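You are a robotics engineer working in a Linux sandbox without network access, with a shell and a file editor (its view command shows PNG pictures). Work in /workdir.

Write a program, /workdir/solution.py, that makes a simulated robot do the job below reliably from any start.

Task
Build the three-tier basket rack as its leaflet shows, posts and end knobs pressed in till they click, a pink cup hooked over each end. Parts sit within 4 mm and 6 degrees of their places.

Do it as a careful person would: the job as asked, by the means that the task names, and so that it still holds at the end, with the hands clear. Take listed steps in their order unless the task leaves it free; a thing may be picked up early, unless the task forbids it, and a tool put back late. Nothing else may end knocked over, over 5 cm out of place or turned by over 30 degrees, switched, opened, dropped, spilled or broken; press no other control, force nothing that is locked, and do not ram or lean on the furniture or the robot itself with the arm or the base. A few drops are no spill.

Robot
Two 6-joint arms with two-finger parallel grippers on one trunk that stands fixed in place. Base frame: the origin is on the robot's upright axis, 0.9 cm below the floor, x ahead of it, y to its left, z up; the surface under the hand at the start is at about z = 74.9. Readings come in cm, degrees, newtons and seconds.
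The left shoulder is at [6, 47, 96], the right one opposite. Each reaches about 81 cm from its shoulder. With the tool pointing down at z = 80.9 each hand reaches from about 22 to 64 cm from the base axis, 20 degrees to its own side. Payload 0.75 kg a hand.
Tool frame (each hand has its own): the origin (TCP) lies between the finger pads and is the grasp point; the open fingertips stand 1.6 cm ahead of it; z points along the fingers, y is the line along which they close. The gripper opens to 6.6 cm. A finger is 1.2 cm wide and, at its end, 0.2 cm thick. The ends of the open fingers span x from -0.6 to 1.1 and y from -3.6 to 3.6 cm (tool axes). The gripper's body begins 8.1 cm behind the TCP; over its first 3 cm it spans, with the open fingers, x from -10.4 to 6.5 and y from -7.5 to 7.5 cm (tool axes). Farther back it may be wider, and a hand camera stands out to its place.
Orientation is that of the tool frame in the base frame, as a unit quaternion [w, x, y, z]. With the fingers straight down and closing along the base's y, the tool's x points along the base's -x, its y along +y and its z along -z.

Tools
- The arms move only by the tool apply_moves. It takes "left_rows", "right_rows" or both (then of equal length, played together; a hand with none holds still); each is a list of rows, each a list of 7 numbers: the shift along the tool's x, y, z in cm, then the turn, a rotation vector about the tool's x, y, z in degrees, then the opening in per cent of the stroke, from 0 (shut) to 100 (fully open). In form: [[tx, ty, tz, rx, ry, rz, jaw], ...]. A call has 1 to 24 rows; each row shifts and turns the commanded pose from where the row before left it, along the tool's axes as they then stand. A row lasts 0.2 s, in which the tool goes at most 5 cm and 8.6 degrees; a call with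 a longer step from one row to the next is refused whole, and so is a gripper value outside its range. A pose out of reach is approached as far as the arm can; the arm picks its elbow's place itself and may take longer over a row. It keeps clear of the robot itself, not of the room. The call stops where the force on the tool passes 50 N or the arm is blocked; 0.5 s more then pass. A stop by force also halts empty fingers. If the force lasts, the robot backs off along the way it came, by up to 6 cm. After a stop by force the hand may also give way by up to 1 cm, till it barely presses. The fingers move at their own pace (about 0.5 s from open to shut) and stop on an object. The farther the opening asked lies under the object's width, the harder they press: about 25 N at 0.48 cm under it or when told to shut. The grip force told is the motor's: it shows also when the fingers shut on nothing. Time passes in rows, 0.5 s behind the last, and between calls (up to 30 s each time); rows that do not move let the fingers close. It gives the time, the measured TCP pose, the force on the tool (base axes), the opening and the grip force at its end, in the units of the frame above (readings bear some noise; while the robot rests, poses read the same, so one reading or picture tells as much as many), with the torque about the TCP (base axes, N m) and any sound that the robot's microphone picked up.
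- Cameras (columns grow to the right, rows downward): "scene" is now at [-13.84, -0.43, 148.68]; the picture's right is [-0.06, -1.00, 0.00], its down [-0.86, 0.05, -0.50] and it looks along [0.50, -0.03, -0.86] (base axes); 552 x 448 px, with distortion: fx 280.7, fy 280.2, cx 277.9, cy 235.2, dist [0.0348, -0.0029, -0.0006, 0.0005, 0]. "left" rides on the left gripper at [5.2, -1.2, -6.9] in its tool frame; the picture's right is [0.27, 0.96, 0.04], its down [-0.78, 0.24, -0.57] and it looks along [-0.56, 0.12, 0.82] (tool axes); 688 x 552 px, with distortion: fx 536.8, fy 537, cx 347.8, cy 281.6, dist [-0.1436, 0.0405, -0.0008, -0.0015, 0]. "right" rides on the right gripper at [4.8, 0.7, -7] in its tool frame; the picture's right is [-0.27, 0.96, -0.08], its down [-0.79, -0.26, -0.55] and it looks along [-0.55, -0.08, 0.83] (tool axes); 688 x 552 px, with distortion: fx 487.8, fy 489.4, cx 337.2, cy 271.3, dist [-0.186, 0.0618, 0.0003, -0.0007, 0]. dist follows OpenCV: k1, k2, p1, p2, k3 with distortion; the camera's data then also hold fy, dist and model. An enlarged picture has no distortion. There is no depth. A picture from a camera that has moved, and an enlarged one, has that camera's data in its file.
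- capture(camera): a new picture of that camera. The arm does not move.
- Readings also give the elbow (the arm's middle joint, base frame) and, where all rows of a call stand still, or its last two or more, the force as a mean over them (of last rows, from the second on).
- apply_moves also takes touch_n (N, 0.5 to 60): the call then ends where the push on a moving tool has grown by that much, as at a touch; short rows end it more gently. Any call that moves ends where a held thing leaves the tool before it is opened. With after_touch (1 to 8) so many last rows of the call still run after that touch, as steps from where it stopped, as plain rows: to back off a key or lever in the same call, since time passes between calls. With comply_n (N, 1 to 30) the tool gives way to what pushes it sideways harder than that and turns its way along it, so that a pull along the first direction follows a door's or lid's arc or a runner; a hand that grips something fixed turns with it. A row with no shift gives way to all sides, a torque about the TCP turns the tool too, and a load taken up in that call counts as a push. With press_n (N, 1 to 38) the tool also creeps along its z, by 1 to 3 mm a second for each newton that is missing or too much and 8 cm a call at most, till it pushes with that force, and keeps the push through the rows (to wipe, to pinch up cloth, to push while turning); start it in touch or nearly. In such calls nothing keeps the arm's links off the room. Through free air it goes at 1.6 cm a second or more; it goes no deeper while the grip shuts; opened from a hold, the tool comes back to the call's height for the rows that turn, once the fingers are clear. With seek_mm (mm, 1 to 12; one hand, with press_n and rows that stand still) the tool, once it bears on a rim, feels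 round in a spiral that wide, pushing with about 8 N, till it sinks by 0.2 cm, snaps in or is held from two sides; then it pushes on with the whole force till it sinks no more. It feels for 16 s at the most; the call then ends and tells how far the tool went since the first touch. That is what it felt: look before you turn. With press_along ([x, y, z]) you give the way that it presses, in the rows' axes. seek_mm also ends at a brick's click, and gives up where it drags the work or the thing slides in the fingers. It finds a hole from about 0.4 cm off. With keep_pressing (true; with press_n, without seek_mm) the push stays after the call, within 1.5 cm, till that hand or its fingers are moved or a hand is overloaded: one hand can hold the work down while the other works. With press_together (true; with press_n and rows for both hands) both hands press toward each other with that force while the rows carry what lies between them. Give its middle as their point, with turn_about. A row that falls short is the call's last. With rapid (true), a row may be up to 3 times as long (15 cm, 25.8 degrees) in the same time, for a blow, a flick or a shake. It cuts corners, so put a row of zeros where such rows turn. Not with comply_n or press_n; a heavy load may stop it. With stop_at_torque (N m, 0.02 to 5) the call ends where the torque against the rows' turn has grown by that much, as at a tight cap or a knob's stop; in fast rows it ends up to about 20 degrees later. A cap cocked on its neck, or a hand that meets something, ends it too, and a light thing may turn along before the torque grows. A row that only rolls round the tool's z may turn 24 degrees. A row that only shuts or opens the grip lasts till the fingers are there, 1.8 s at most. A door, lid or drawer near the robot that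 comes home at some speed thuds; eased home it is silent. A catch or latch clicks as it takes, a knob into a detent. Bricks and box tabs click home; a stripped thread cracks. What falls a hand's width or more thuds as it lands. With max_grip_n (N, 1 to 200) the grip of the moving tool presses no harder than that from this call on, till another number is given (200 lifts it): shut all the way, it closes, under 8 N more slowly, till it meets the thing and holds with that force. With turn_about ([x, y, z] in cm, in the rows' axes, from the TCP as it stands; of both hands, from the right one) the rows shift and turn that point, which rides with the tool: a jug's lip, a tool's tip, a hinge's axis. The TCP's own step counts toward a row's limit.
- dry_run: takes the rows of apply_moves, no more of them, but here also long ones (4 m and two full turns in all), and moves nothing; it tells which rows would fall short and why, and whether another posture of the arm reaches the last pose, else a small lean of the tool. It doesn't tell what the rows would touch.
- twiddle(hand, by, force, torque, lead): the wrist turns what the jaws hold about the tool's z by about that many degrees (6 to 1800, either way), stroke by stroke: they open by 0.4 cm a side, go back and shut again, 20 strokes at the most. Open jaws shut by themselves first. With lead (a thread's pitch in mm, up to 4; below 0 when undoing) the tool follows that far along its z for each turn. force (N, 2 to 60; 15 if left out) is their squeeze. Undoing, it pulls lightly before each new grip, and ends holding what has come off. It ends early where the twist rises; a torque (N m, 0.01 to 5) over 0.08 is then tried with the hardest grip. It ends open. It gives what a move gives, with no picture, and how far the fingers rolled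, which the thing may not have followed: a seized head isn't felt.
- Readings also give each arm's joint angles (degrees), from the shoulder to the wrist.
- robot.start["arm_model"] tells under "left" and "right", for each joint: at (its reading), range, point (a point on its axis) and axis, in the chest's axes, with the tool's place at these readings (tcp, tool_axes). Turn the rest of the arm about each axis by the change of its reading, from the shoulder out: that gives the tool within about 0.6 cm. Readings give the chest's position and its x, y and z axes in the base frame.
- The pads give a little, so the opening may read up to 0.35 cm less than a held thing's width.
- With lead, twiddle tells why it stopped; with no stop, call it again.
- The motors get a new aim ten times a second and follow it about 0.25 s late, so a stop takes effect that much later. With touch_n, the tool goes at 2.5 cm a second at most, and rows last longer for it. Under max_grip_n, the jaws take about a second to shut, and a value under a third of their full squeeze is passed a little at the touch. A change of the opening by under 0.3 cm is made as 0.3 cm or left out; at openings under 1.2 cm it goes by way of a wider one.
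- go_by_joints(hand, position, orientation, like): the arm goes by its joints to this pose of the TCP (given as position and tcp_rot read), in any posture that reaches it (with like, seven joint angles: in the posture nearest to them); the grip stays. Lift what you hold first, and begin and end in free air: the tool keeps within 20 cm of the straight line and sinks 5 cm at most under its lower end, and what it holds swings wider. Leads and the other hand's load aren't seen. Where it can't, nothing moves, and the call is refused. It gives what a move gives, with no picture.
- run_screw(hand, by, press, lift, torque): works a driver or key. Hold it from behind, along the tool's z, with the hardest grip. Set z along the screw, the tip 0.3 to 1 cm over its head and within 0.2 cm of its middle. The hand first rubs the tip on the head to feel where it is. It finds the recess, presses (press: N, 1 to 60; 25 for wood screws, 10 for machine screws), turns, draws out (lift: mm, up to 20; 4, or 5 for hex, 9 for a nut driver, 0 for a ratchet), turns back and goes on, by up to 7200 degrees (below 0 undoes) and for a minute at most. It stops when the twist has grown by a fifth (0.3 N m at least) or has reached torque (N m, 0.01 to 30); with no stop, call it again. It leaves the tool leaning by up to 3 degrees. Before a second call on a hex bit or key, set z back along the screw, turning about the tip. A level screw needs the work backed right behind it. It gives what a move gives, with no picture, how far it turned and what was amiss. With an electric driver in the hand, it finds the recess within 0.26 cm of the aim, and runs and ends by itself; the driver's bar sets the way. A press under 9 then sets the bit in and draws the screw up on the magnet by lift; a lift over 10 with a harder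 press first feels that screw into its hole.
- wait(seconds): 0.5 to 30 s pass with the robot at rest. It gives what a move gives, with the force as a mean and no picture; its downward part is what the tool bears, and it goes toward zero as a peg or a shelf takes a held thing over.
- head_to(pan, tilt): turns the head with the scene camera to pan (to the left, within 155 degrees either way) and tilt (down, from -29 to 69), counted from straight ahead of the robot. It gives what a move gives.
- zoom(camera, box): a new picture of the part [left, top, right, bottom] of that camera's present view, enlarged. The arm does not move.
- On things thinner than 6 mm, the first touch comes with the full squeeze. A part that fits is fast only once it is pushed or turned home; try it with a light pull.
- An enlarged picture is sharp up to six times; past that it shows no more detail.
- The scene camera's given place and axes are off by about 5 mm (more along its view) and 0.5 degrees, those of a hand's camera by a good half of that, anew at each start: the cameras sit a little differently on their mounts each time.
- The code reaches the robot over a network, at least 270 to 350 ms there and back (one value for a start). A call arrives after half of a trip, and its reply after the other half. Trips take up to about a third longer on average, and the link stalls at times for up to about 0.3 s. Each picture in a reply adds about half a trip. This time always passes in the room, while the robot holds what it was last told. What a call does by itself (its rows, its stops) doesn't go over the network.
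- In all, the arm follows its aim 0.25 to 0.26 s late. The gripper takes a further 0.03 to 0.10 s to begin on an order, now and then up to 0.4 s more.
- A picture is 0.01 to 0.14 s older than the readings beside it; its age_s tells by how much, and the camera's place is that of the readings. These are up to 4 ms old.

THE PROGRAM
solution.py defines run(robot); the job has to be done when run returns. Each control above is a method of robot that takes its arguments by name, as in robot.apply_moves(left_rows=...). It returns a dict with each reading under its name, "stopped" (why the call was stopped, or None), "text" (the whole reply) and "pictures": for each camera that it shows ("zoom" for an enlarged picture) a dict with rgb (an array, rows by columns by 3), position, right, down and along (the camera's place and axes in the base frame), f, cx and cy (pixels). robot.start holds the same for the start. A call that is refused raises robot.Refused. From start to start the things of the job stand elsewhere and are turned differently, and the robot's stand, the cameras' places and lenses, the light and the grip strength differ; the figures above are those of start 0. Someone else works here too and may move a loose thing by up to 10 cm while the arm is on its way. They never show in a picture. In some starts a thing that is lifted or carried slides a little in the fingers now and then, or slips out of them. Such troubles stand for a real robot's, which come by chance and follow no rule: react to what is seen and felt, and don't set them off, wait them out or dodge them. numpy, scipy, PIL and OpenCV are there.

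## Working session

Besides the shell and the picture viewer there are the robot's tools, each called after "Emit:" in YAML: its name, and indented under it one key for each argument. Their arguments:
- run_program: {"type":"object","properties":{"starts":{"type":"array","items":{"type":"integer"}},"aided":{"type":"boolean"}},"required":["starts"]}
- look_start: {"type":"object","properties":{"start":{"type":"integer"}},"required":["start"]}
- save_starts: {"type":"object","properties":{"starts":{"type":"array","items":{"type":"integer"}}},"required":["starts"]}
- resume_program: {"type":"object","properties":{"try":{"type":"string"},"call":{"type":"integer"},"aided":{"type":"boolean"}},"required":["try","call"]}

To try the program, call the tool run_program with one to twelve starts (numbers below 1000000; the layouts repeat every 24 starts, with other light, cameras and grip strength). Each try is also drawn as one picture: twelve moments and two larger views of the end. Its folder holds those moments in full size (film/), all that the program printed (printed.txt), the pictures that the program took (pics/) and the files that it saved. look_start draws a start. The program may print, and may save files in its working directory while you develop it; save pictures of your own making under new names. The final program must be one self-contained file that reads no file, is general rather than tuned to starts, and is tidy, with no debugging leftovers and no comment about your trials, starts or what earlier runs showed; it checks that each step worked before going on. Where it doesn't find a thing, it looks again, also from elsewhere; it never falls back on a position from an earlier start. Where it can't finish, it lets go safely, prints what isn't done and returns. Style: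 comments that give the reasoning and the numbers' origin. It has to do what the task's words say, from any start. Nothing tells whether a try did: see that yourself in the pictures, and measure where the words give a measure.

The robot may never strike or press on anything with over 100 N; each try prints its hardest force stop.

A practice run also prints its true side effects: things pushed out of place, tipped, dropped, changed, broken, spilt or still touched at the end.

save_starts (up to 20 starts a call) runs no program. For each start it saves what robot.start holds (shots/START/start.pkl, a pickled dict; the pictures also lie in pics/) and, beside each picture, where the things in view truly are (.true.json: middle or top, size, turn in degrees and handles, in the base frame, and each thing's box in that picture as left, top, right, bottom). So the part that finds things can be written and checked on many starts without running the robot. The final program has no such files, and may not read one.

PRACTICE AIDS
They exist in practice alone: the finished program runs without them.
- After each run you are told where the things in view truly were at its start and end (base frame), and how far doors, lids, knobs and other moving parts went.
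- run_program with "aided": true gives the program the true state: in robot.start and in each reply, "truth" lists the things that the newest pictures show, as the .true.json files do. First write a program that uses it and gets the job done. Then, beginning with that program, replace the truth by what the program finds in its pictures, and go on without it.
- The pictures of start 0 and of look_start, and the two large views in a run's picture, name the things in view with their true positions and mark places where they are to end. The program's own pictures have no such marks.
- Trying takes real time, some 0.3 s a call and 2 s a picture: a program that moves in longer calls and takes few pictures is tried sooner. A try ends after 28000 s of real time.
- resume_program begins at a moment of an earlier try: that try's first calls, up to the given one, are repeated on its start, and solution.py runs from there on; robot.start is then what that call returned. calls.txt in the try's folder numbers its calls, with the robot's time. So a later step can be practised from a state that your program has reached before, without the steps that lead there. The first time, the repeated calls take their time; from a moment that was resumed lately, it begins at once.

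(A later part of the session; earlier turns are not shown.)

```bash
cd /workdir && ls && wc -l src/*.py && grep -n "^def \|^class \|^    def " src/70_building.py src/60_handling.py src/50_bench.py
```

```text
bak
exp
mk
mont.py
pics
runs
shots
show.py
solution.py
src
start0
   182 src/10_geometry.py
   276 src/20_shapes.py
   373 src/30_vision.py
   260 src/40_arm.py
   221 src/45_finding.py
   489 src/50_bench.py
   401 src/60_handling.py
   346 src/70_building.py
  2548 total
src/70_building.py:12:def seats_for(kind, basket):
src/70_building.py:27:def hooked(part, seat):
src/70_building.py:33:class Builder:
src/70_building.py:34:    def __init__(self, robot):
src/70_building.py:41:    def build(self):
src/70_building.py:46:    def assemble(self):
src/70_building.py:60:    def free_seats(self, kind, to):
src/70_building.py:65:    def undone(self):
src/70_building.py:70:    def persist(self, step, *arguments):
src/70_building.py:82:    def recover(self):
src/70_building.py:86:    def free_hands(self):
src/70_building.py:102:    def put_down(self, arm):
src/70_building.py:116:    def choose_site(self):
src/70_building.py:130:    def rests(self, part):
src/70_building.py:158:    def make_room(self):
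src/70_building.py:187:    def set_aside(self, part):
src/70_building.py:195:    def hold_out(self, part):
src/70_building.py:226:    def carry(self, part, plan, limits):
src/70_building.py:243:    def on_rack(self, part):
src/70_building.py:247:    def urgency(self, part):
src/70_building.py:257:    def choose(self, kind, seats):
src/70_building.py:284:    def set_base(self):
src/70_building.py:299:    def fit(self, kind, to):
src/70_building.py:306:    def attach(self, part, seat):
src/70_building.py:312:    def press_home(self, kind):
src/70_building.py:322:    def inspect(self):
src/70_building.py:337:def run(robot):
src/60_handling.py:10:class Seat(Frame):
src/60_handling.py:17:    def __init__(self, T, parent=None, entry=0.0, aside=(0, 0, 0), cost=0.0):
src/60_handling.py:22:def likes(shape, T):
src/60_handling.py:27:def nearest_like(shape, T, near):
src/60_handling.py:33:def way_out(T):
src/60_handling.py:38:def depth_in(part, T):
src/60_handling.py:43:class Handler:
src/60_handling.py:44:    def __init__(self, bench):
src/60_handling.py:47:    def takings(self, part, bound):
src/60_handling.py:62:    def plans(self, part, seats):
src/60_handling.py:74:    def plan(self, part, seats):
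src/60_handling.py:77:    def place_pose(self, arm, part, grip, seat, bound=np.inf):
src/60_handling.py:83:    def look(self, arm, *things):
src/60_handling.py:86:    def follow_held(self, pictures, part):
src/60_handling.py:105:    def tell_way_up(self, pictures, divider):
src/60_handling.py:116:    def follow_rack(self, pictures, top):
src/60_handling.py:131:    def grasp(self, part, plan):
src/60_handling.py:167:    def touch_down(arm, T):
src/60_handling.py:176:    def look_at_resting(self, arm, part):
src/60_handling.py:193:    def grips_on(arm, shape):
src/60_handling.py:198:    def over(arm, T, height):
src/60_handling.py:204:    def lift(self, arm):
src/60_handling.py:214:    def seat_pose(self, arm, seat, height=0.0, aside=False):
src/60_handling.py:220:    def misfit(self, arm, seat):
src/60_handling.py:229:    def approach(self, arm, seat, height):
src/60_handling.py:236:    def bring(self, arm, seat):
src/60_handling.py:244:    def take_aim(self, arm, seat):
src/60_handling.py:256:    def find_rack(self, top):
src/60_handling.py:269:    def insert(self, arm, seat):
src/60_handling.py:291:    def lower(self, arm, seat):
src/60_handling.py:312:    def centre(self, arm, seat):
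src/60_handling.py:324:    def let_go(self, arm):
src/60_handling.py:336:    def sits(self, pictures, part, seat, limits):
src/60_handling.py:365:    def press(self, part):
src/50_bench.py:12:class Bench:
src/50_bench.py:13:    def __init__(self, link):
src/50_bench.py:25:    def loose(self, *kinds):
src/50_bench.py:28:    def ground(self, x, y):
src/50_bench.py:35:    def within_work(self, point):
src/50_bench.py:41:    def credible(self, thing):
src/50_bench.py:49:    def prepare(self):
src/50_bench.py:66:    def find_camera(self, arm):
src/50_bench.py:77:    def find_baskets(self):
src/50_bench.py:104:    def calibrate(self, overhead, views):
src/50_bench.py:144:    def keep_for_calibration(self, sights, arm=None):
src/50_bench.py:161:    def fit_errors(self, tolerance):
src/50_bench.py:174:    def find_verge(self, pictures, x, length):
src/50_bench.py:186:    def find_mat(self, picture):
src/50_bench.py:199:    def find_table_edge(self):
src/50_bench.py:213:    def fence_in(self):
src/50_bench.py:228:    def screens(self, picture):
src/50_bench.py:238:    def sights(self, pictures, things):
src/50_bench.py:242:    def look_from(self, arm, T):
src/50_bench.py:248:    def viewpoints(self, arm, targets, distances, count):
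src/50_bench.py:263:    def take_stock(self, picture, kinds=tuple(KIT)):
src/50_bench.py:297:    def missing(self, kind):
src/50_bench.py:300:    def admit(self, thing):
src/50_bench.py:306:    def lose(self, thing):
src/50_bench.py:311:    def study(self, thing, first):
src/50_bench.py:349:    def look_around(self):
src/50_bench.py:356:    def look_closer(self):
src/50_bench.py:368:    def map_holders(self, picture):
src/50_bench.py:381:    def room(self, balls, ignore=(), far=3.0, more=()):
src/50_bench.py:397:    def clearance(self, arm, T, width, ignore=(), far=3.0, loaded=False):
src/50_bench.py:405:    def route(self, arm, goal, width):
src/50_bench.py:446:    def travel(self, arm, goal, opening=None):
src/50_bench.py:453:    def park(self, but=None):
src/50_bench.py:458:    def best_pose(self, arm, poses, width, ignore=(), bound=np.inf, lift=5.0, taking=None):
```

```bash
cd /workdir && cat src/70_building.py
```

```text
# ----------------------------------------------------------------------------
# Building the rack, step by step as the leaflet shows it.
# ----------------------------------------------------------------------------

# After the purple basket: what is fitted, and to which basket.
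LEAFLET = [("divider", "purple"), ("long post", "purple"), ("green", "purple"), ("divider", "green"),
           ("short post", "green"), ("blue", "green"), ("knob", "blue"), ("cup", "blue")]
TRIES = 8
LIMITS = (0.4, 6)  # how far off its place the task lets a part sit, in cm and degrees


def seats_for(kind, basket):
    s = basket.shape.scale
    if kind == "divider":
        # It stands on the floor, between two ribs on each long wall.
        depth = Basket.DEPTH * s
        return [Seat(pose([x * s, 0, 1.9 * s - depth]) @ spun(90), basket, depth) for x in Basket.SLOTS]
    if kind == "cup":
        # Outside a short wall, which lies in the middle of the hook's gap.
        return [Seat(spun(end) @ pose([-12.65 * s, 0, -0.07 * s]), basket, 1.5 * s, -0.6 * X) for end in (0, 180)]
    if kind in Basket.COLOURS:
        posts = Pegged.LENGTHS["long post" if kind == "green" else "short post"]
        return [Seat(pose([0, 0, (posts + 4) * s]), basket, 1.4 * s)]
    return [Seat(pose(socket), basket, 1.4 * s) for socket in basket.shape.sockets]


def hooked(part, seat):
    """Whether the part is a cup that hangs on the seat's wall. Lifting it would pull the basket off its posts."""
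    across, along, height = abs(gap(seat.world, part.world)[:3])
    return isinstance(part.shape, Cup) and seat.entry > 0 and across < 0.45 and along < 4 and height < 0.9


class Builder:
    def __init__(self, robot):
        self.link = Link(robot)
        self.bench = Bench(self.link)
        self.handler = Handler(self.bench)
        self.site = None
        self.baskets = {}

    def build(self):
        self.bench.prepare()
        self.site = self.choose_site()
        self.assemble()

    def assemble(self):
        if not self.baskets:  # DEV
         for step in (self.make_room, self.set_base, self.make_room):
            self.persist(step)
        for _ in range(3):
            for kind, to in LEAFLET:
                while self.free_seats(kind, to):
                    self.persist(self.fit, kind, to)
                    self.persist(self.press_home, kind)
            self.persist(self.inspect)
            if not self.undone():
                return
        raise Setback("parts keep coming off the rack")

    def free_seats(self, kind, to):
        fitted = [t.world for t in self.bench.things if t.fitted and t.shape.kind == kind]
        return [seat for seat in seats_for(kind, self.baskets[to])
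                if all(norm((seat.world - T)[:3, 3]) > 2 for T in fitted)]

    def undone(self):
        """How many parts of each kind are not yet in their places, or not clicked in."""
        done = [t.shape.kind for t in self.bench.things if t.fitted and (t.clicked or not isinstance(t.shape, Pegged))]
        return collections.Counter(KIT) - collections.Counter(done)

    def persist(self, step, *arguments):
        for attempt in range(TRIES):
            try:
                if attempt:
                    self.recover()
                return step(*arguments)
            except Setback as setback:
                print(f"Setback: {setback}")
                self.bench.misgivings += [arm.tool.T for arm in self.bench.arms if not arm.at_home]
                if attempt == TRIES - 1:
                    raise

    def recover(self):
        self.free_hands()
        self.bench.look_around()

    def free_hands(self):
        """Sets down what the hands still hold, and draws them back."""
        bench, handler = self.bench, self.handler
        for arm in bench.arms:
            if arm.held and not handler.grips_on(arm, arm.held.shape):
                bench.lose(arm.held)
                arm.held = None
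            if not arm.at_home:
                arm.resync()
                if not arm.held:
                    arm.play([], max(arm.opening, arm.width + 0.8), rest=3)
                arm.steer(handler.over(arm, arm.tool.T, 6))
            if arm.held:
                self.put_down(arm)
        bench.park()

    def put_down(self, arm):
        handler, part = self.handler, arm.held
        seats = self.rests(part) + [part.origin] if isinstance(part.shape, Pegged) else [part.origin] + self.rests(part)
        seat = next((s for s in seats if handler.place_pose(arm, part, inv(part.T), s)[1] is not None), part.origin)
        handler.bring(arm, seat)
        try:
            handler.insert(arm, seat)
        except Setback:
            handler.lower(arm, seat)
        handler.let_go(arm)
        part.sunk = seat.entry > 0

    # --- the place for the rack

    def choose_site(self):
        """The rack is built on the bare strip before the mat: only there do both arms reach all of it."""
        bench = self.bench
        half = 8.25 * bench.scale
        width = -put(inv(bench.mat_edge), bench.table_edge[:3, 3])[0]
        # Room goes to the mat's side, where the hands work, once the feet stand 2 cm from the
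        # table's edge and 3.5 cm from the platform, which would hide them from the scene camera.
        before = max(2, PLATFORM.points[:, 0].max() + 3.5 - bench.table_edge[0, 3])
        behind = max(0.5, width / 2 - half, width - 2 * half - before)
        site = bench.mat_edge @ pose([-half - behind, 0, 4.8 * bench.scale]) @ spun(90)
        site[:3, 3] += site[:3, 0] * (2 - site[1, 3])
        print('site', site[:3, 3], 'strip', round(width, 1), 'spare', round(width - 2 * half, 1))  # DEV
        return Seat(site)

    def rests(self, part):
        """Places where a part can be set down for a while."""
        bench, shape = self.bench, part.shape
        if isinstance(shape, Cup):
            top = self.baskets["blue"]
            floor = -Basket.DEPTH * shape.scale
            return [Seat(raised(resting(shape, turn(Z * yaw)), floor), top) for yaw in range(0, 360, 90)]
        if isinstance(shape, Basket):
            poses = [(0.0, resting(shape, self.site.T[:3, :3]))]
            spots = [(y, 0) for y in (-34, -28, 26, 32)]
        elif isinstance(shape, Pegged):
            poses = [(0.0, resting(shape, np.eye(3)))]
            poses += [(2.0, resting(shape, turn(Z * yaw) @ turn(96 * X))) for yaw in range(0, 360, 45)]
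            spots = [(side * y, x) for side in (-1, 1) for y in (26, 31.5, 37) for x in (-4, 1.5)]
        else:
            return []
        seats = []
        for spot in spots:
            at = pose([*put(self.site.T, [*spot, 0])[:2], bench.table])
            crowd = sum(t.shape.kind == shape.kind and t.T[0, 3] < 36 and t.T[1, 3] * np.sign(spot[0]) > 20
                        for t in bench.loose())
            for cost, T in poses:
                cloud = put(raised(at @ T, 2.5), shape.cloud)
                if bench.room(np.pad(cloud, ((0, 0), (0, 1))), [part]) > 1.4 and not any(
                        norm(t.middle - at[:3, 3]) < 5 for t in bench.things if t is not part):
                    seats.append(Seat(at @ T, cost=cost + 0.6 * (crowd >= 2) + abs(abs(spot[0]) - 33) / 25))
        return sorted(seats, key=lambda seat: seat.cost)

    def make_room(self):
        """Sets aside the posts and knobs that lie on the site, or that the growing rack would shut off."""
        bench = self.bench
        for kind in ("knob", "short post", "long post"):
            baskets = {"purple": Thing(Basket("purple", bench.scale), self.site.T)}
            future = list(baskets.values())
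            for earlier, to in itertools.takewhile(lambda step: step[0] != kind, LEAFLET):
                shape = shape_of(earlier, bench.scale)
                future += [Thing(shape, seat.world) for seat in seats_for(earlier, baskets[to])]
                baskets[earlier] = future[-1]
            outline = np.vstack([put(thing.T, thing.shape.points) for thing in future])
            local = put(inv(self.site.T), outline)
            rack = Convex(put(self.site.T, corners(*zip(local.min(0) - 0.7, local.max(0) + 0.7))))
            seats = seats_for(kind, baskets[dict(LEAFLET)[kind]])
            for part in sorted(bench.loose(kind), key=lambda t: t.middle[0]):
                distance = rack.distance(part.middle)
                if distance > 16:
                    continue
                if distance > 3:
                    plan = self.handler.plan(part, seats)
                    bench.fences.append(rack)
                    shut_off = plan.arm is None or (
                        not any(self.handler.takings(part, lambda: 0.9)) if part.T[2, 2] > 0.9
                        else bench.clearance(plan.arm, raised(plan.pick, 3), plan.opening) < 0.5)
                    bench.fences.pop()
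                    if not shut_off:
                        continue
                self.set_aside(part)

    def set_aside(self, part):
        if isinstance(part.shape, Divider):
            return self.hold_out(part)
        plan = self.handler.plan(part, self.rests(part))
        if plan.arm:
            self.carry(part, plan, (1.0, 8))
        return plan.arm is not None

    def hold_out(self, part):
        """Takes a fallen divider by its edges, and holds it out for the other hand to take by its faces."""
        bench, handler = self.bench, self.handler
        if part.sunk or any(arm.held for arm in bench.arms):
            return False
        part.shape = FlatDivider(bench.scale)
        normal = part.T[:3, 1] * np.sign(part.T[2, 1])
        if angle(normal, Z) < 7:
            part.expect(pose(part.middle, swing(normal, Z) @ part.T[:3, :3]))
        plans = [plan for plan, _ in handler.takings(part, lambda: NO_PLAN.cost)]
        if not plans:
            return False
        plan = min(plans, key=lambda plan: plan.cost)
        arm = plan.arm
        handler.grasp(part, plan)
        handler.lift(arm)
        pictures = handler.look(arm, part)
        handler.follow_held(pictures, part)
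        handler.tell_way_up(pictures, part)
        # Both hands lean toward each other by 45 degrees, midway between the arms and above all things.
        poses = [pose([x, 0, bench.table + 26], turn(yaw * Z) @ turn(-45 * arm.sign * X) @ turn(roll * Z) @ DOWN)
                 for x in (40, 46) for yaw in (0, -15, 15) for roll in (0, 180)]
        T = bench.best_pose(arm, [T for T in poses if (T @ part.T)[2, 2] > 0], STROKE)[1]
        if T is None:
            raise Setback("there is no room to hand the divider over")
        bench.travel(arm, T)
        handler.take_aim(arm, part.origin)
        bench.lose(part)
        bench.admit(Thing(Divider(bench.scale), part.world))
        return True

    def carry(self, part, plan, limits):
        """Tells whether the part has come to lie within limits (cm, degrees) of the plan's seat."""
        handler, arm = self.handler, plan.arm
        self.bench.misgivings.append(plan.pick)
        handler.grasp(part, plan)
        if not hooked(part, plan.seat):
            handler.lift(arm)
            handler.bring(arm, plan.seat)
            handler.insert(arm, plan.seat)
        if hooked(part, plan.seat):
            handler.centre(arm, plan.seat)
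        handler.let_go(arm)
        self.bench.misgivings.pop()
        return handler.sits(handler.look(arm, part, plan.seat.parent), part, plan.seat, limits)

    # --- the steps

    def on_rack(self, part):
        base = self.baskets.get("purple")
        return base is not None and not part.sunk and (abs(put(inv(base.T), part.middle)[:2]) < (11, 8)).all()

    def urgency(self, part):
        """First what lies or leans, then what may topple."""
        def slotted_with(other):
            """The stand's slots are 3.6 apart and hold dividers in line."""
            x, y, _, _, _, yaw = gap(part.T, nearest_like(part.shape, other.T, part.T))
            return abs(x) < 0.3 and abs(wrap(y, 3.6 * part.shape.scale)) < 0.3 and abs(yaw) < 1.2

        free = isinstance(part.shape, Divider) and sum(map(slotted_with, self.bench.loose("divider"))) < 2
        return part.T[2, 2] < 0.9, free

    def choose(self, kind, seats):
        """A part of the kind and a plan for it; one that cannot get there in one go is set aside first."""
        for _ in range(4):
            parts = self.bench.loose(kind)
            if not parts:
                raise Setback(f"no {kind} is to be seen")
            # What lies amiss on the rack would be in the way of the other parts.
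            parts = list(filter(self.on_rack, parts)) or parts
            for part, seat in itertools.product(parts, seats):
                if hooked(part, seat):
                    parts, seats = [part], [seat]
            # The seats are shared out among all the parts, so that the last one is not left with too hard a one.
            plans = [self.handler.plans(part, seats) for part in parts]
            pairs = zip(*linear_sum_assignment([[plan.cost ** 2 for plan in row] for row in plans]))
            options = [(parts[i], plans[i][j]) for i, j in pairs if plans[i][j].arm]
            if len(parts) > len(seats):
                options = [(part, plan) for part, row in zip(parts, plans) for plan in row if plan.arm]
            if options:
                return max(options, key=lambda option: (self.urgency(option[0]), -option[1].cost))
            if not any(map(self.set_aside, parts)):
                break
        # What no grip takes may be no part at all, so the next search passes it over.
        for part in parts:
            self.bench.lose(part)
            self.bench.suspects.append(part.middle)
        raise Setback(f"no grip brings the {kind} to its place")

    def set_base(self):
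        basket, plan = self.choose("purple", [self.site])
        if not self.carry(basket, plan, (1.5, 5)) or angle(basket.T[:3, 2], Z) > 1.5:
            raise Setback("the purple basket does not stand flat on its site")
        basket.expect(pose(basket.T[:3, 3]) @ spun(heading(basket.T[:3, 0])), [1, 1, 1, 0.03, 0.03, 2])
        self.bench.park()
        sights = self.bench.sights([self.bench.head.zoom([basket])], [basket])
        locate(sights, 1.0)
        if support(sights) < 0.6:
            raise Setback("the purple basket is not seen on its site")
        self.bench.calibrate(sights, 3)
        self.bench.table = basket.T[2, 3] - basket.shape.height
        basket.fitted = True
        self.baskets["purple"] = basket

    def fit(self, kind, to):
        part, plan = self.choose(kind, self.free_seats(kind, to))
        part.clicked = False
        if not self.carry(part, plan, LIMITS):
            raise Setback(f"the {kind} does not sit in its place")
        self.attach(part, plan.seat)

    def attach(self, part, seat):
        part.expect(nearest_like(part.shape, seat.T, inv(seat.parent.world) @ part.T))
        part.parent, part.fitted = seat.parent, True
        if isinstance(part.shape, Basket):
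            self.baskets[part.shape.kind] = part

    def press_home(self, kind):
        """Presses the posts or knobs of a kind till as many have clicked as are fitted."""
        pegged = [t for t in self.bench.things if t.fitted and isinstance(t.shape, Pegged)]
        newest = [t for t in pegged if t.shape.kind == kind]
        for part in [t for t in newest if not t.clicked] or newest:
            part.clicked = self.link.clicks >= len(pegged) or self.handler.press(part) or part.clicked
            if not part.clicked:
                self.handler.find_rack(part.parent)
                raise Setback(f"the {kind} did not click")

    def inspect(self):
        """Looks the rack over with the hands clear. The top tier lies right only if all under it does."""
        bench, top = self.bench, self.baskets["blue"]
        self.handler.find_rack(top)
        parts = [t for t in bench.things if t.parent is top]
        picture = bench.head.zoom(parts)
        for part in parts:
            seat = min(seats_for(part.shape.kind, top), key=lambda seat: norm((seat.T - part.T)[:3, 3]))
            part.expect(part.world)
            part.parent, part.fitted = None, False
            if self.handler.sits([picture], part, seat, LIMITS):
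                self.attach(part, seat)
        bench.park()


def run(robot):
    builder = Builder(robot)
    try:
        builder.build()
        print("The rack is built.")
    except Setback as setback:
        with contextlib.suppress(Setback):
            builder.free_hands()
        undone = ", ".join(f"{kind} ({count})" for kind, count in builder.undone().items())
        print(f"Given up, since {setback}. Not fitted: {undone or 'nothing'}.")
```

```bash
cd /workdir && cat src/60_handling.py
```

```text
# ----------------------------------------------------------------------------
# Handling: taking a part, setting it into a seat, and pressing it home.
# ----------------------------------------------------------------------------

Plan = collections.namedtuple("Plan", "cost arm pick opening seat")
NO_PLAN = Plan(6.0, None, None, None, None)
FREE_FORCE = 7.0  # what the joints' friction reads as, at most, while a hand goes down through free air


class Seat(Frame):
    """Where a part is to go, within the basket that carries it or in the world.

    entry is the height over the seat at which the part first meets it, and
    aside how far the part keeps off sideways (in the seat's axes) till then.
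    """

    def __init__(self, T, parent=None, entry=0.0, aside=(0, 0, 0), cost=0.0):
        super().__init__(T, parent=parent)
        self.entry, self.aside, self.cost = entry, aside, cost


def likes(shape, T):
    """All poses in which the shape looks as it does in T."""
    return [T @ spun(degrees) for degrees in shape.turns]


def nearest_like(shape, T, near):
    if isinstance(shape, Pegged):
        return pose(T[:3, 3], swing(near[:3, 2], T[:3, 2]) @ near[:3, :3])
    return min(likes(shape, T), key=lambda like: norm(gap(near, like)[3:]))


def way_out(T):
    """Upward, but square to the way the fingers close, so that they pass what lies between them."""
    return unit(Z - T[2, 1] * T[:3, 1])


def depth_in(part, T):
    """How far the tool has to go out from T for the fingertips to be 6 mm clear of the part."""
    return ((put(part.world, part.shape.points) - T[:3, 3]) @ way_out(T)).max() + 2.2


class Handler:
    def __init__(self, bench):
        self.bench, self.link = bench, bench.link

    def takings(self, part, bound):
        """Ways to take a part, each with its grip, that cost less than what bound() tells at the time."""
        bench, shape = self.bench, part.shape
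        for grip_cost, grip in sorted(shape.grips(), key=lambda pair: pair[0]):
            for arm in (arm for arm in bench.arms if grip_cost < bound() and not arm.held):
                picks = [T @ grip for T in likes(shape, part.world)]
                best = NO_PLAN._replace(cost=bound())
                for spare in (2.0, 1.3, 0.8):
                    cost, pick = bench.best_pose(arm, picks, shape.girth + spare, bound=best.cost - grip_cost - 0.01,
                                                 taking=part)
                    if pick is not None:
                        best = Plan(grip_cost + cost, arm, pick, shape.girth + spare, None)
                if best.arm:
                    yield best, grip

    def plans(self, part, seats):
        """For each seat, the easiest arm and grip that take the part and bring it there."""
        best = [NO_PLAN] * len(seats)
        # A way that is much harder than the easiest is as good as none.
        for taking, grip in self.takings(part, lambda: min(max(p.cost for p in best), min(p.cost for p in best) + 2)):
            for k, seat in enumerate(seats):
                spent = taking.cost + seat.cost
                cost, place = self.place_pose(taking.arm, part, grip, seat, best[k].cost - spent)
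                if place is not None:
                    best[k] = taking._replace(cost=spent + cost, seat=seat)
        return best

    def plan(self, part, seats):
        return min(self.plans(part, seats), key=lambda plan: plan.cost) if seats else NO_PLAN

    def place_pose(self, arm, part, grip, seat, bound=np.inf):
        poses = [T @ grip for T in likes(part.shape, seat.world)] if bound > 0 else []
        return self.bench.best_pose(arm, poses, part.shape.girth + 0.9, [part], bound, seat.entry + 2)

    # --- looking

    def look(self, arm, *things):
        return [arm.picture(), self.bench.head.zoom([thing for thing in things if thing])]

    def follow_held(self, pictures, part):
        """Fits a held part in the fingers; tells whether it is seen there."""
        # The pads centre and square a part across them; along them it may slide and swing.
        M = np.kron(np.eye(2), part.T[:3, :3].T)
        M[:3, 3:] = part.T[:3, :3].T @ np.radians(np.cross(np.eye(3), part.T[:3, 3]).T)
        best, before = (0.55, None), part.T
        downward = unit(-part.parent.T[2, :3] * [1, 0, 1])
        for slack, slide in ((1, 0), (4, 0), (3, 1.5)):
            part.expect(pose(slide * downward) @ before,
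                        M @ np.diag(np.square(slack * np.array([0.3, 0.08, 0.3, 1.5, 3, 1.5]))) @ M.T)
            sights = self.bench.sights(pictures, [part])
            locate(sights, 1 + slack / 2)
            print('   held', gap(part.prior, part.T), [(round(s.support, 2), s.count) for s in sights])  # DEV
            best = max(best, (support(sights) - 0.02 * slack, part.T), key=lambda fit: fit[0])
            if best[0] > 0.72:
                break
        part.expect(before if best[1] is None else best[1])
        return best[1] is not None

    def tell_way_up(self, pictures, divider):
        """A fallen divider's lower edge is told by its cut corners."""
        def match(T):
            divider.expect(T, [0.05, 0.05, 0.05, 0.3, 0.3, 0.3])
            sights = self.bench.sights(pictures, [divider])
            refine(sights, (2.5, 2.5))
            print('   way up', support(sights))  # DEV
            return support(sights)

        divider.expect(max(divider.T, divider.T @ pose(R=turn(180 * Y)), key=match))

    def follow_rack(self, pictures, top):
        """Fits the rack, which slides a little as it is worked on, by its top basket; tells whether that is seen."""
        if top is None:
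            return True
        root = top.chain()[-1]
        root.expect(root.T, [0.3, 0.3, 0.02, 0.03, 0.03, 1.5])
        sights = self.bench.sights(pictures, [top])
        locate(sights, 1.5, enough=0.8)
        print('   rack', gap(root.prior, root.T)[[0, 1, 5]], [(round(s.support, 2), s.count) for s in sights])  # DEV
        seen = support(sights) > 0.6 and sum(sight.count for sight in sights) > 80
        root.expect(root.T if seen else root.prior)
        return seen

    # --- taking

    def grasp(self, part, plan):
        """Looks at the part again from just above, and shuts the fingers on it."""
        bench, arm, shape = self.bench, plan.arm, part.shape
        print(f'TAKE {part.shape.kind} t={self.link.state["time"]} {arm.side} cost {plan.cost:.2f} open {plan.opening:.1f} tilt {angle(plan.pick[:3, 2], -Z):.0f}', part.middle, '->', plan.seat and plan.seat.world[:3, 3], arm.joints(plan.pick).round())  # DEV
        grip = inv(part.world) @ plan.pick
        clear = depth_in(part, plan.pick)
        bench.travel(arm, self.over(arm, plan.pick, clear + 5), plan.opening)
        arm.steer(self.over(arm, plan.pick, clear + 1))
        self.look_at_resting(arm, part)
        pick = nearest_like(shape, part.T, plan.pick @ inv(grip)) @ grip
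        if bench.clearance(arm, pick, plan.opening) < -0.1:
            raise Setback(f"there is no room to take the {shape.kind} as it lies")
        up = way_out(pick)
        arm.steer(pose((clear - 0.2) * up) @ pick)
        # Each step sideways also lets the arm sink a little, so the last ones aim a shade too high.
        for height in (clear / 2, 0.7, 0.25, 0.08, 0.03):
            miss = swing(up, Z) @ (arm.tool.T - pick)[:3, 3]
            if norm(miss[:2]) > (0.15 if miss[2] > -0.05 else 0.3) or miss[2] > 0.15:
                arm.steer(pose(min(height, miss[2]) * up) @ pick)
        print('   at pick', (arm.tool.T - pick)[:3, 3], gap(pick, arm.tool.T)[3:], arm.force)  # DEV
        if norm((arm.tool.T - pick)[:3, 3]) > 0.6:
            raise Setback(f"the fingers do not get round the {shape.kind}")
        if isinstance(shape, FlatDivider):
            self.touch_down(arm, pick)
        arm.play([], 0, rest=3)
        print('   shut', arm.width, round(shape.girth, 2))  # DEV
        if not self.grips_on(arm, shape):
            raise Setback(f"the fingers missed the {shape.kind}")
        part.origin = Seat(part.T, entry=1.5 * part.sunk)
        part.expect(inv(arm.tool.T) @ part.T)
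        part.parent, part.sunk, arm.held = arm.tool, False, part
        for other in bench.arms:
            if other is not arm and other.held:
                self.let_go(other)

    @staticmethod
    def touch_down(arm, T):
        """A plate of 3 mm is thinner than heights are known, so the fingertips feel for what it lies on."""
        for _ in range(7):
            height = arm.tool.T[2, 3] - T[2, 3]
            arm.steer(raised(T, height - 0.25))
            print('     touch', (arm.tool.T - T)[:3, 3], arm.force)  # DEV
            if arm.tool.T[2, 3] - T[2, 3] > height - 0.12 and arm.force[2] > FREE_FORCE + 6:
                break

    def look_at_resting(self, arm, part):
        bench = self.bench
        mates = [t for t in bench.loose() if t.sunk and part.sunk and type(t.shape) is type(part.shape)
                 and t is not part and norm(t.middle - part.middle) < 18]
        pictures = self.look(arm, part, *mates)
        for thing in [part] + mates:
            loosen(thing, 0.4)
            sights = bench.sights(pictures, [thing])
            locate(sights, 1.0, tries=6 if thing is part else 2)
            seen = support(sights) > (0.6 if thing is part else 0.75)
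            if thing is part: print('   seen', thing.middle - put(thing.prior, thing.shape.middle), gap(thing.prior, thing.T)[3:], [(round(s.support, 2), s.count) for s in sights])  # DEV
            thing.expect(thing.T if seen else thing.prior)
            if thing is part and not seen:
                bench.lose(part)
                raise Setback(f"the {part.shape.kind} is not where it was")

    @staticmethod
    def grips_on(arm, shape):
        """The pads give by up to 3.5 mm, by less on thin walls."""
        return max(0.25 * shape.girth, shape.girth - 0.45) < arm.width < shape.girth + 0.45

    @staticmethod
    def over(arm, T, height):
        """T drawn out by height, or as far as the arm reaches."""
        while height > 0 and arm.stretch(arm.reading_for(pose(height * way_out(T)) @ T)) > WRIST_REACH:
            height -= 0.5
        return pose(height * way_out(T)) @ T

    def lift(self, arm):
        start, shape = arm.tool.T, arm.held.shape
        arm.steer(raised(start, 2.0), pace=0.4)
        print('   lifted', (arm.tool.T - start)[:3, 3], gap(start, arm.tool.T)[3:], arm.force)  # DEV
        arm.steer(self.over(arm, start, 7.0))
        if not self.grips_on(arm, shape):
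            raise Setback(f"the {shape.kind} slipped out of the fingers")

    # --- placing

    def seat_pose(self, arm, seat, height=0.0, aside=False):
        """The tool's pose with the held part so high over its seat."""
        part = arm.held
        target = nearest_like(part.shape, seat.world @ pose(np.multiply(seat.aside, aside)), part.world)
        return raised(target, height) @ inv(part.T)

    def misfit(self, arm, seat):
        """How far sideways the held part's lowest points lie off their places, and how high it is."""
        part = arm.held
        target = nearest_like(part.shape, seat.world, part.world)
        heights = put(target, part.shape.points)[:, 2]
        feet = part.shape.points[heights < heights.min() + 0.3]
        off = put(part.world, feet) - put(target, feet)
        return norm(off[:, :2], axis=1).max(), off[:, 2].mean(), feet.mean(0)

    def approach(self, arm, seat, height):
        """Steers the held part's foot to a height over the seat; a slight lean is left alone."""
        goal = self.seat_pose(arm, seat, height)
        foot = put(arm.held.T, self.misfit(arm, seat)[2])
        lean = np.clip(gap(goal, arm.tool.T)[3:], -0.25, 0.25)
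        arm.steer(goal @ pose(foot, turn(lean)) @ pose(-foot), pace=0.5)

    def bring(self, arm, seat):
        """Carries the held part to a little over its seat."""
        part = arm.held
        place = self.place_pose(arm, part, inv(part.T), seat)[1]
        if place is None:
            raise Setback(f"the {part.shape.kind} cannot be set in as it is held")
        self.bench.travel(arm, self.over(arm, pose(seat.world[:3, :3] @ seat.aside * 4) @ place, seat.entry + 5))

    def take_aim(self, arm, seat):
        """Looks at the held part and at the rack; if that has gone, it searches for it and comes back."""
        pictures = self.look(arm, arm.held, seat.parent)
        if not self.grips_on(arm, arm.held.shape) or not self.follow_held(pictures, arm.held):
            raise Setback(f"the {arm.held.shape.kind} is not seen in the fingers")
        if not self.follow_rack(pictures, seat.parent):
            here = inv(seat.world) @ arm.tool.T
            arm.steer(self.over(arm, arm.tool.T, 4))
            self.find_rack(seat.parent)
            self.bench.travel(arm, self.over(arm, seat.world @ here, 4))
            arm.steer(seat.world @ here)

    def find_rack(self, top):
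        """Searches for the rack by its top basket."""
        bench, root = self.bench, top.chain()[-1]
        bench.park()
        if self.follow_rack([bench.head.zoom([top])], top):
            return
        foot = top.world[2, 3] - top.shape.height
        found, _ = next(bench.head.search(bench.head.overview(), top.shape, list, CELLS, lambda *_: foot), (None, 0))
        if not found:
            raise Setback("the rack is not seen")
        T = nearest_like(top.shape, found.T, top.world) @ inv(top.world) @ root.T
        root.expect(pose([*T[:2, 3], root.T[2, 3]]) @ spun(heading(T[:3, 0])))

    def insert(self, arm, seat):
        """Lowers the held part into its seat; where it lands on a rim, it lifts it and aims anew."""
        part = arm.held
        tolerance = 0.3 if not seat.entry else 0.16 if isinstance(part.shape, (Basket, Cup)) else 0.09
        self.take_aim(arm, seat)
        for attempt in range(6):
            arm.steer(self.seat_pose(arm, seat, seat.entry + 1.3, aside=True))
            if seat.entry or attempt:
                self.take_aim(arm, seat)
            for step in range(7):
                off, height, _ = self.misfit(arm, seat)
                aimed = off < tolerance and height < seat.entry + 0.65 or height < seat.entry + 0.1
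                if step and aimed or arm.force[2] > FREE_FORCE + 6:
                    break
                self.approach(arm, seat, min(seat.entry + (0.4 if step else 0.75), height - 0.06))
            print('   aligned', step, np.round(self.misfit(arm, seat)[:2], 2), round(arm.lead, 2), arm.force)  # DEV
            if self.lower(arm, seat):
                return
            height = max(seat.entry, self.misfit(arm, seat)[1])
            arm.steer(self.seat_pose(arm, seat, height + 2.3), pace=0.5)
        raise Setback(f"the {part.shape.kind} does not go into its seat")

    def lower(self, arm, seat):
        """Goes down till the part bears on something with a few newtons; tells whether it is in its seat then."""
        free_lead, free_force = arm.lead, min(arm.force[2], FREE_FORCE)
        height = self.misfit(arm, seat)[1]
        for _ in range(20):
            inside, aim = height < seat.entry - 0.4, arm.aim
            step = np.clip(height - 0.15, 0.3, 1.0) if inside else 0.45 if seat.entry else 0.35
            self.approach(arm, seat, height - step)
            before, height = height, self.misfit(arm, seat)[1]
            push = arm.force[2] - free_force
            print('     down', np.round(self.misfit(arm, seat)[:2], 2), round(arm.lead - free_lead, 2), round(push, 1), self.link.clicks)  # DEV
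            if before - height < step / 2 and (push > 4 or free_lead - arm.lead > 1.8) or push > 16:
                # The hand would lurch down if it let go under load.
                if push > 10:
                    arm.play(between(arm.aim, aim, 1.0))
                break
            # A seat that guides the part lets it drop the last bit by itself; pushing would only shift the rack.
            if height < (0.27 if seat.entry else -1.0):
                break
        return height < 0.7

    def centre(self, arm, seat):
        """Nothing guides a hooked cup along its wall, so it is slid till it is seen in the middle."""
        for _ in range(4):
            pictures = self.look(arm, arm.held, seat.parent)
            if not (self.follow_held(pictures, arm.held) and self.follow_rack(pictures, seat.parent)):
                break
            off, height = gap(seat.world, arm.held.world)[1:3]
            print('   centre', round(off, 2), round(height, 2))  # DEV
            if abs(off) < 0.17:
                break
            arm.steer(pose(max(0.3 - height, 0) * Z - off * seat.world[:3, 1]) @ arm.tool.T, pace=0.4)

    def let_go(self, arm):
        """Opens as far as there is room, and rises clear of the part."""
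        bench, start, part = self.bench, arm.tool.T, arm.held
        widths = [part.shape.girth + spare for spare in (2.0, 1.4, 0.9)]
        rooms = [bench.clearance(arm, start, width, far=0.3) for width in widths]
        arm.play([], next(w for w, room in zip(widths, rooms) if room > rooms[-1] - 0.05), rest=3)
        part.expect(part.world)
        part.parent = arm.held = None
        clear = depth_in(part, start)
        arm.steer(self.over(arm, start, clear), pace=0.7)
        arm.steer(self.over(arm, start, clear + 3))

    def sits(self, pictures, part, seat, limits):
        """Whether the part lies within limits (cm, degrees) of its seat; if it seems not to, other views decide."""
        def off():
            error = gap(nearest_like(part.shape, seat.world, part.world), part.world)
            # The cameras look down and tell heights least well, and no part can lie below its seat.
            return np.array([norm([*error[:2], max(error[2] - 0.15, 0)]), norm(error[3:])])

        bench, released = self.bench, part.T
        self.follow_rack(pictures, seat.parent)
        # A seat that guides the part has most likely taken it; else it lies about where it was let go.
        for guided in (True, False)[not seat.entry:]:
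            if guided:
                part.expect(nearest_like(part.shape, seat.world, released), [0.12, 0.12, 0.15, 1, 1, 1])
            else:
                loosen(part, 0.3)
            sights = bench.sights(pictures, [part])
            locate(sights, 1.0)
            print('   seated', guided, gap(nearest_like(part.shape, seat.world, part.world), part.world), [(round(s.support, 2), s.count) for s in sights])  # DEV
            seen = support(sights) > (0.72 if guided else 0.6)
            part.expect(part.T if seen else released)
            if seen and (off() <= limits).all():
                return True
        if not bench.study(part, pictures[-1]):
            bench.lose(part)
            return False
        return (off() <= limits).all()

    # --- pressing

    def press(self, part):
        """Presses a post or knob in with shut fingertips, harder step by step; tells whether it clicked.

        Fingers that hold it would slide down onto the socket, and might pull it out again.
        """
        bench, top = self.bench, put(part.world, [0, 0, part.shape.points[:, 2].max()])
        tips = pose([0.5, 0, 1.85])  # where the shut fingers touch
        poses = [pose(top, turn(Z * yaw) @ turn(Y * tilt) @ DOWN) @ inv(tips)
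                 for tilt in (0, -10, 10) for yaw in range(0, 360, 15)]
        options = [(*bench.best_pose(arm, some, 0, [part]), extra + 0.2 * arm.at_home, arm)
                   for arm in bench.arms for extra, some in ((0, poses[:24]), (0.4, poses[24:]))]
        _, T, _, arm = min(options, key=lambda option: option[0] + option[2])
        if T is None:
            raise Setback(f"the {part.shape.kind} cannot be reached")
        bench.travel(arm, raised(T, 4), 0)
        clicks = self.link.clicks
        for height in (1.2, 0.5, 0.3, 0.2):
            if norm((arm.tool.T - T)[:2, 3]) > 0.1 or (arm.tool.T - T)[2, 3] > 0.7:
                arm.steer(raised(T, height))
        aim = arm.aim
        print('   PRESS', arm.side, arm.joints(T).round(), (arm.tool.T - T)[:3, 3])  # DEV
        arm.steer(raised(T, -0.3), pace=0.4)
        # Push fits take up to 28 N. The robot stops at 50 N, and friction adds to what it reads.
        for _ in range(14):
            miss = (arm.tool.T - T)[:3, 3]
            if self.link.clicks > clicks or arm.force[2] > 39 or norm(arm.force) > 43 or norm(miss) > 0.8:
                break
            back = arm.tool.T @ nudge(0.6 * gap(arm.tool.T, T))
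            arm.steer(raised(back, arm.tool.T[2, 3] - back[2, 3]), push=4.5)
            print('     press', (arm.tool.T - T)[:3, 3], round(arm.lead, 2), arm.force, self.link.clicks)  # DEV
        arm.play(between(arm.aim, aim, 1.0))
        arm.steer(raised(T, 4))
        if self.link.clicks <= clicks:
            bench.misgivings.append(T)
        return self.link.clicks > clicks
```

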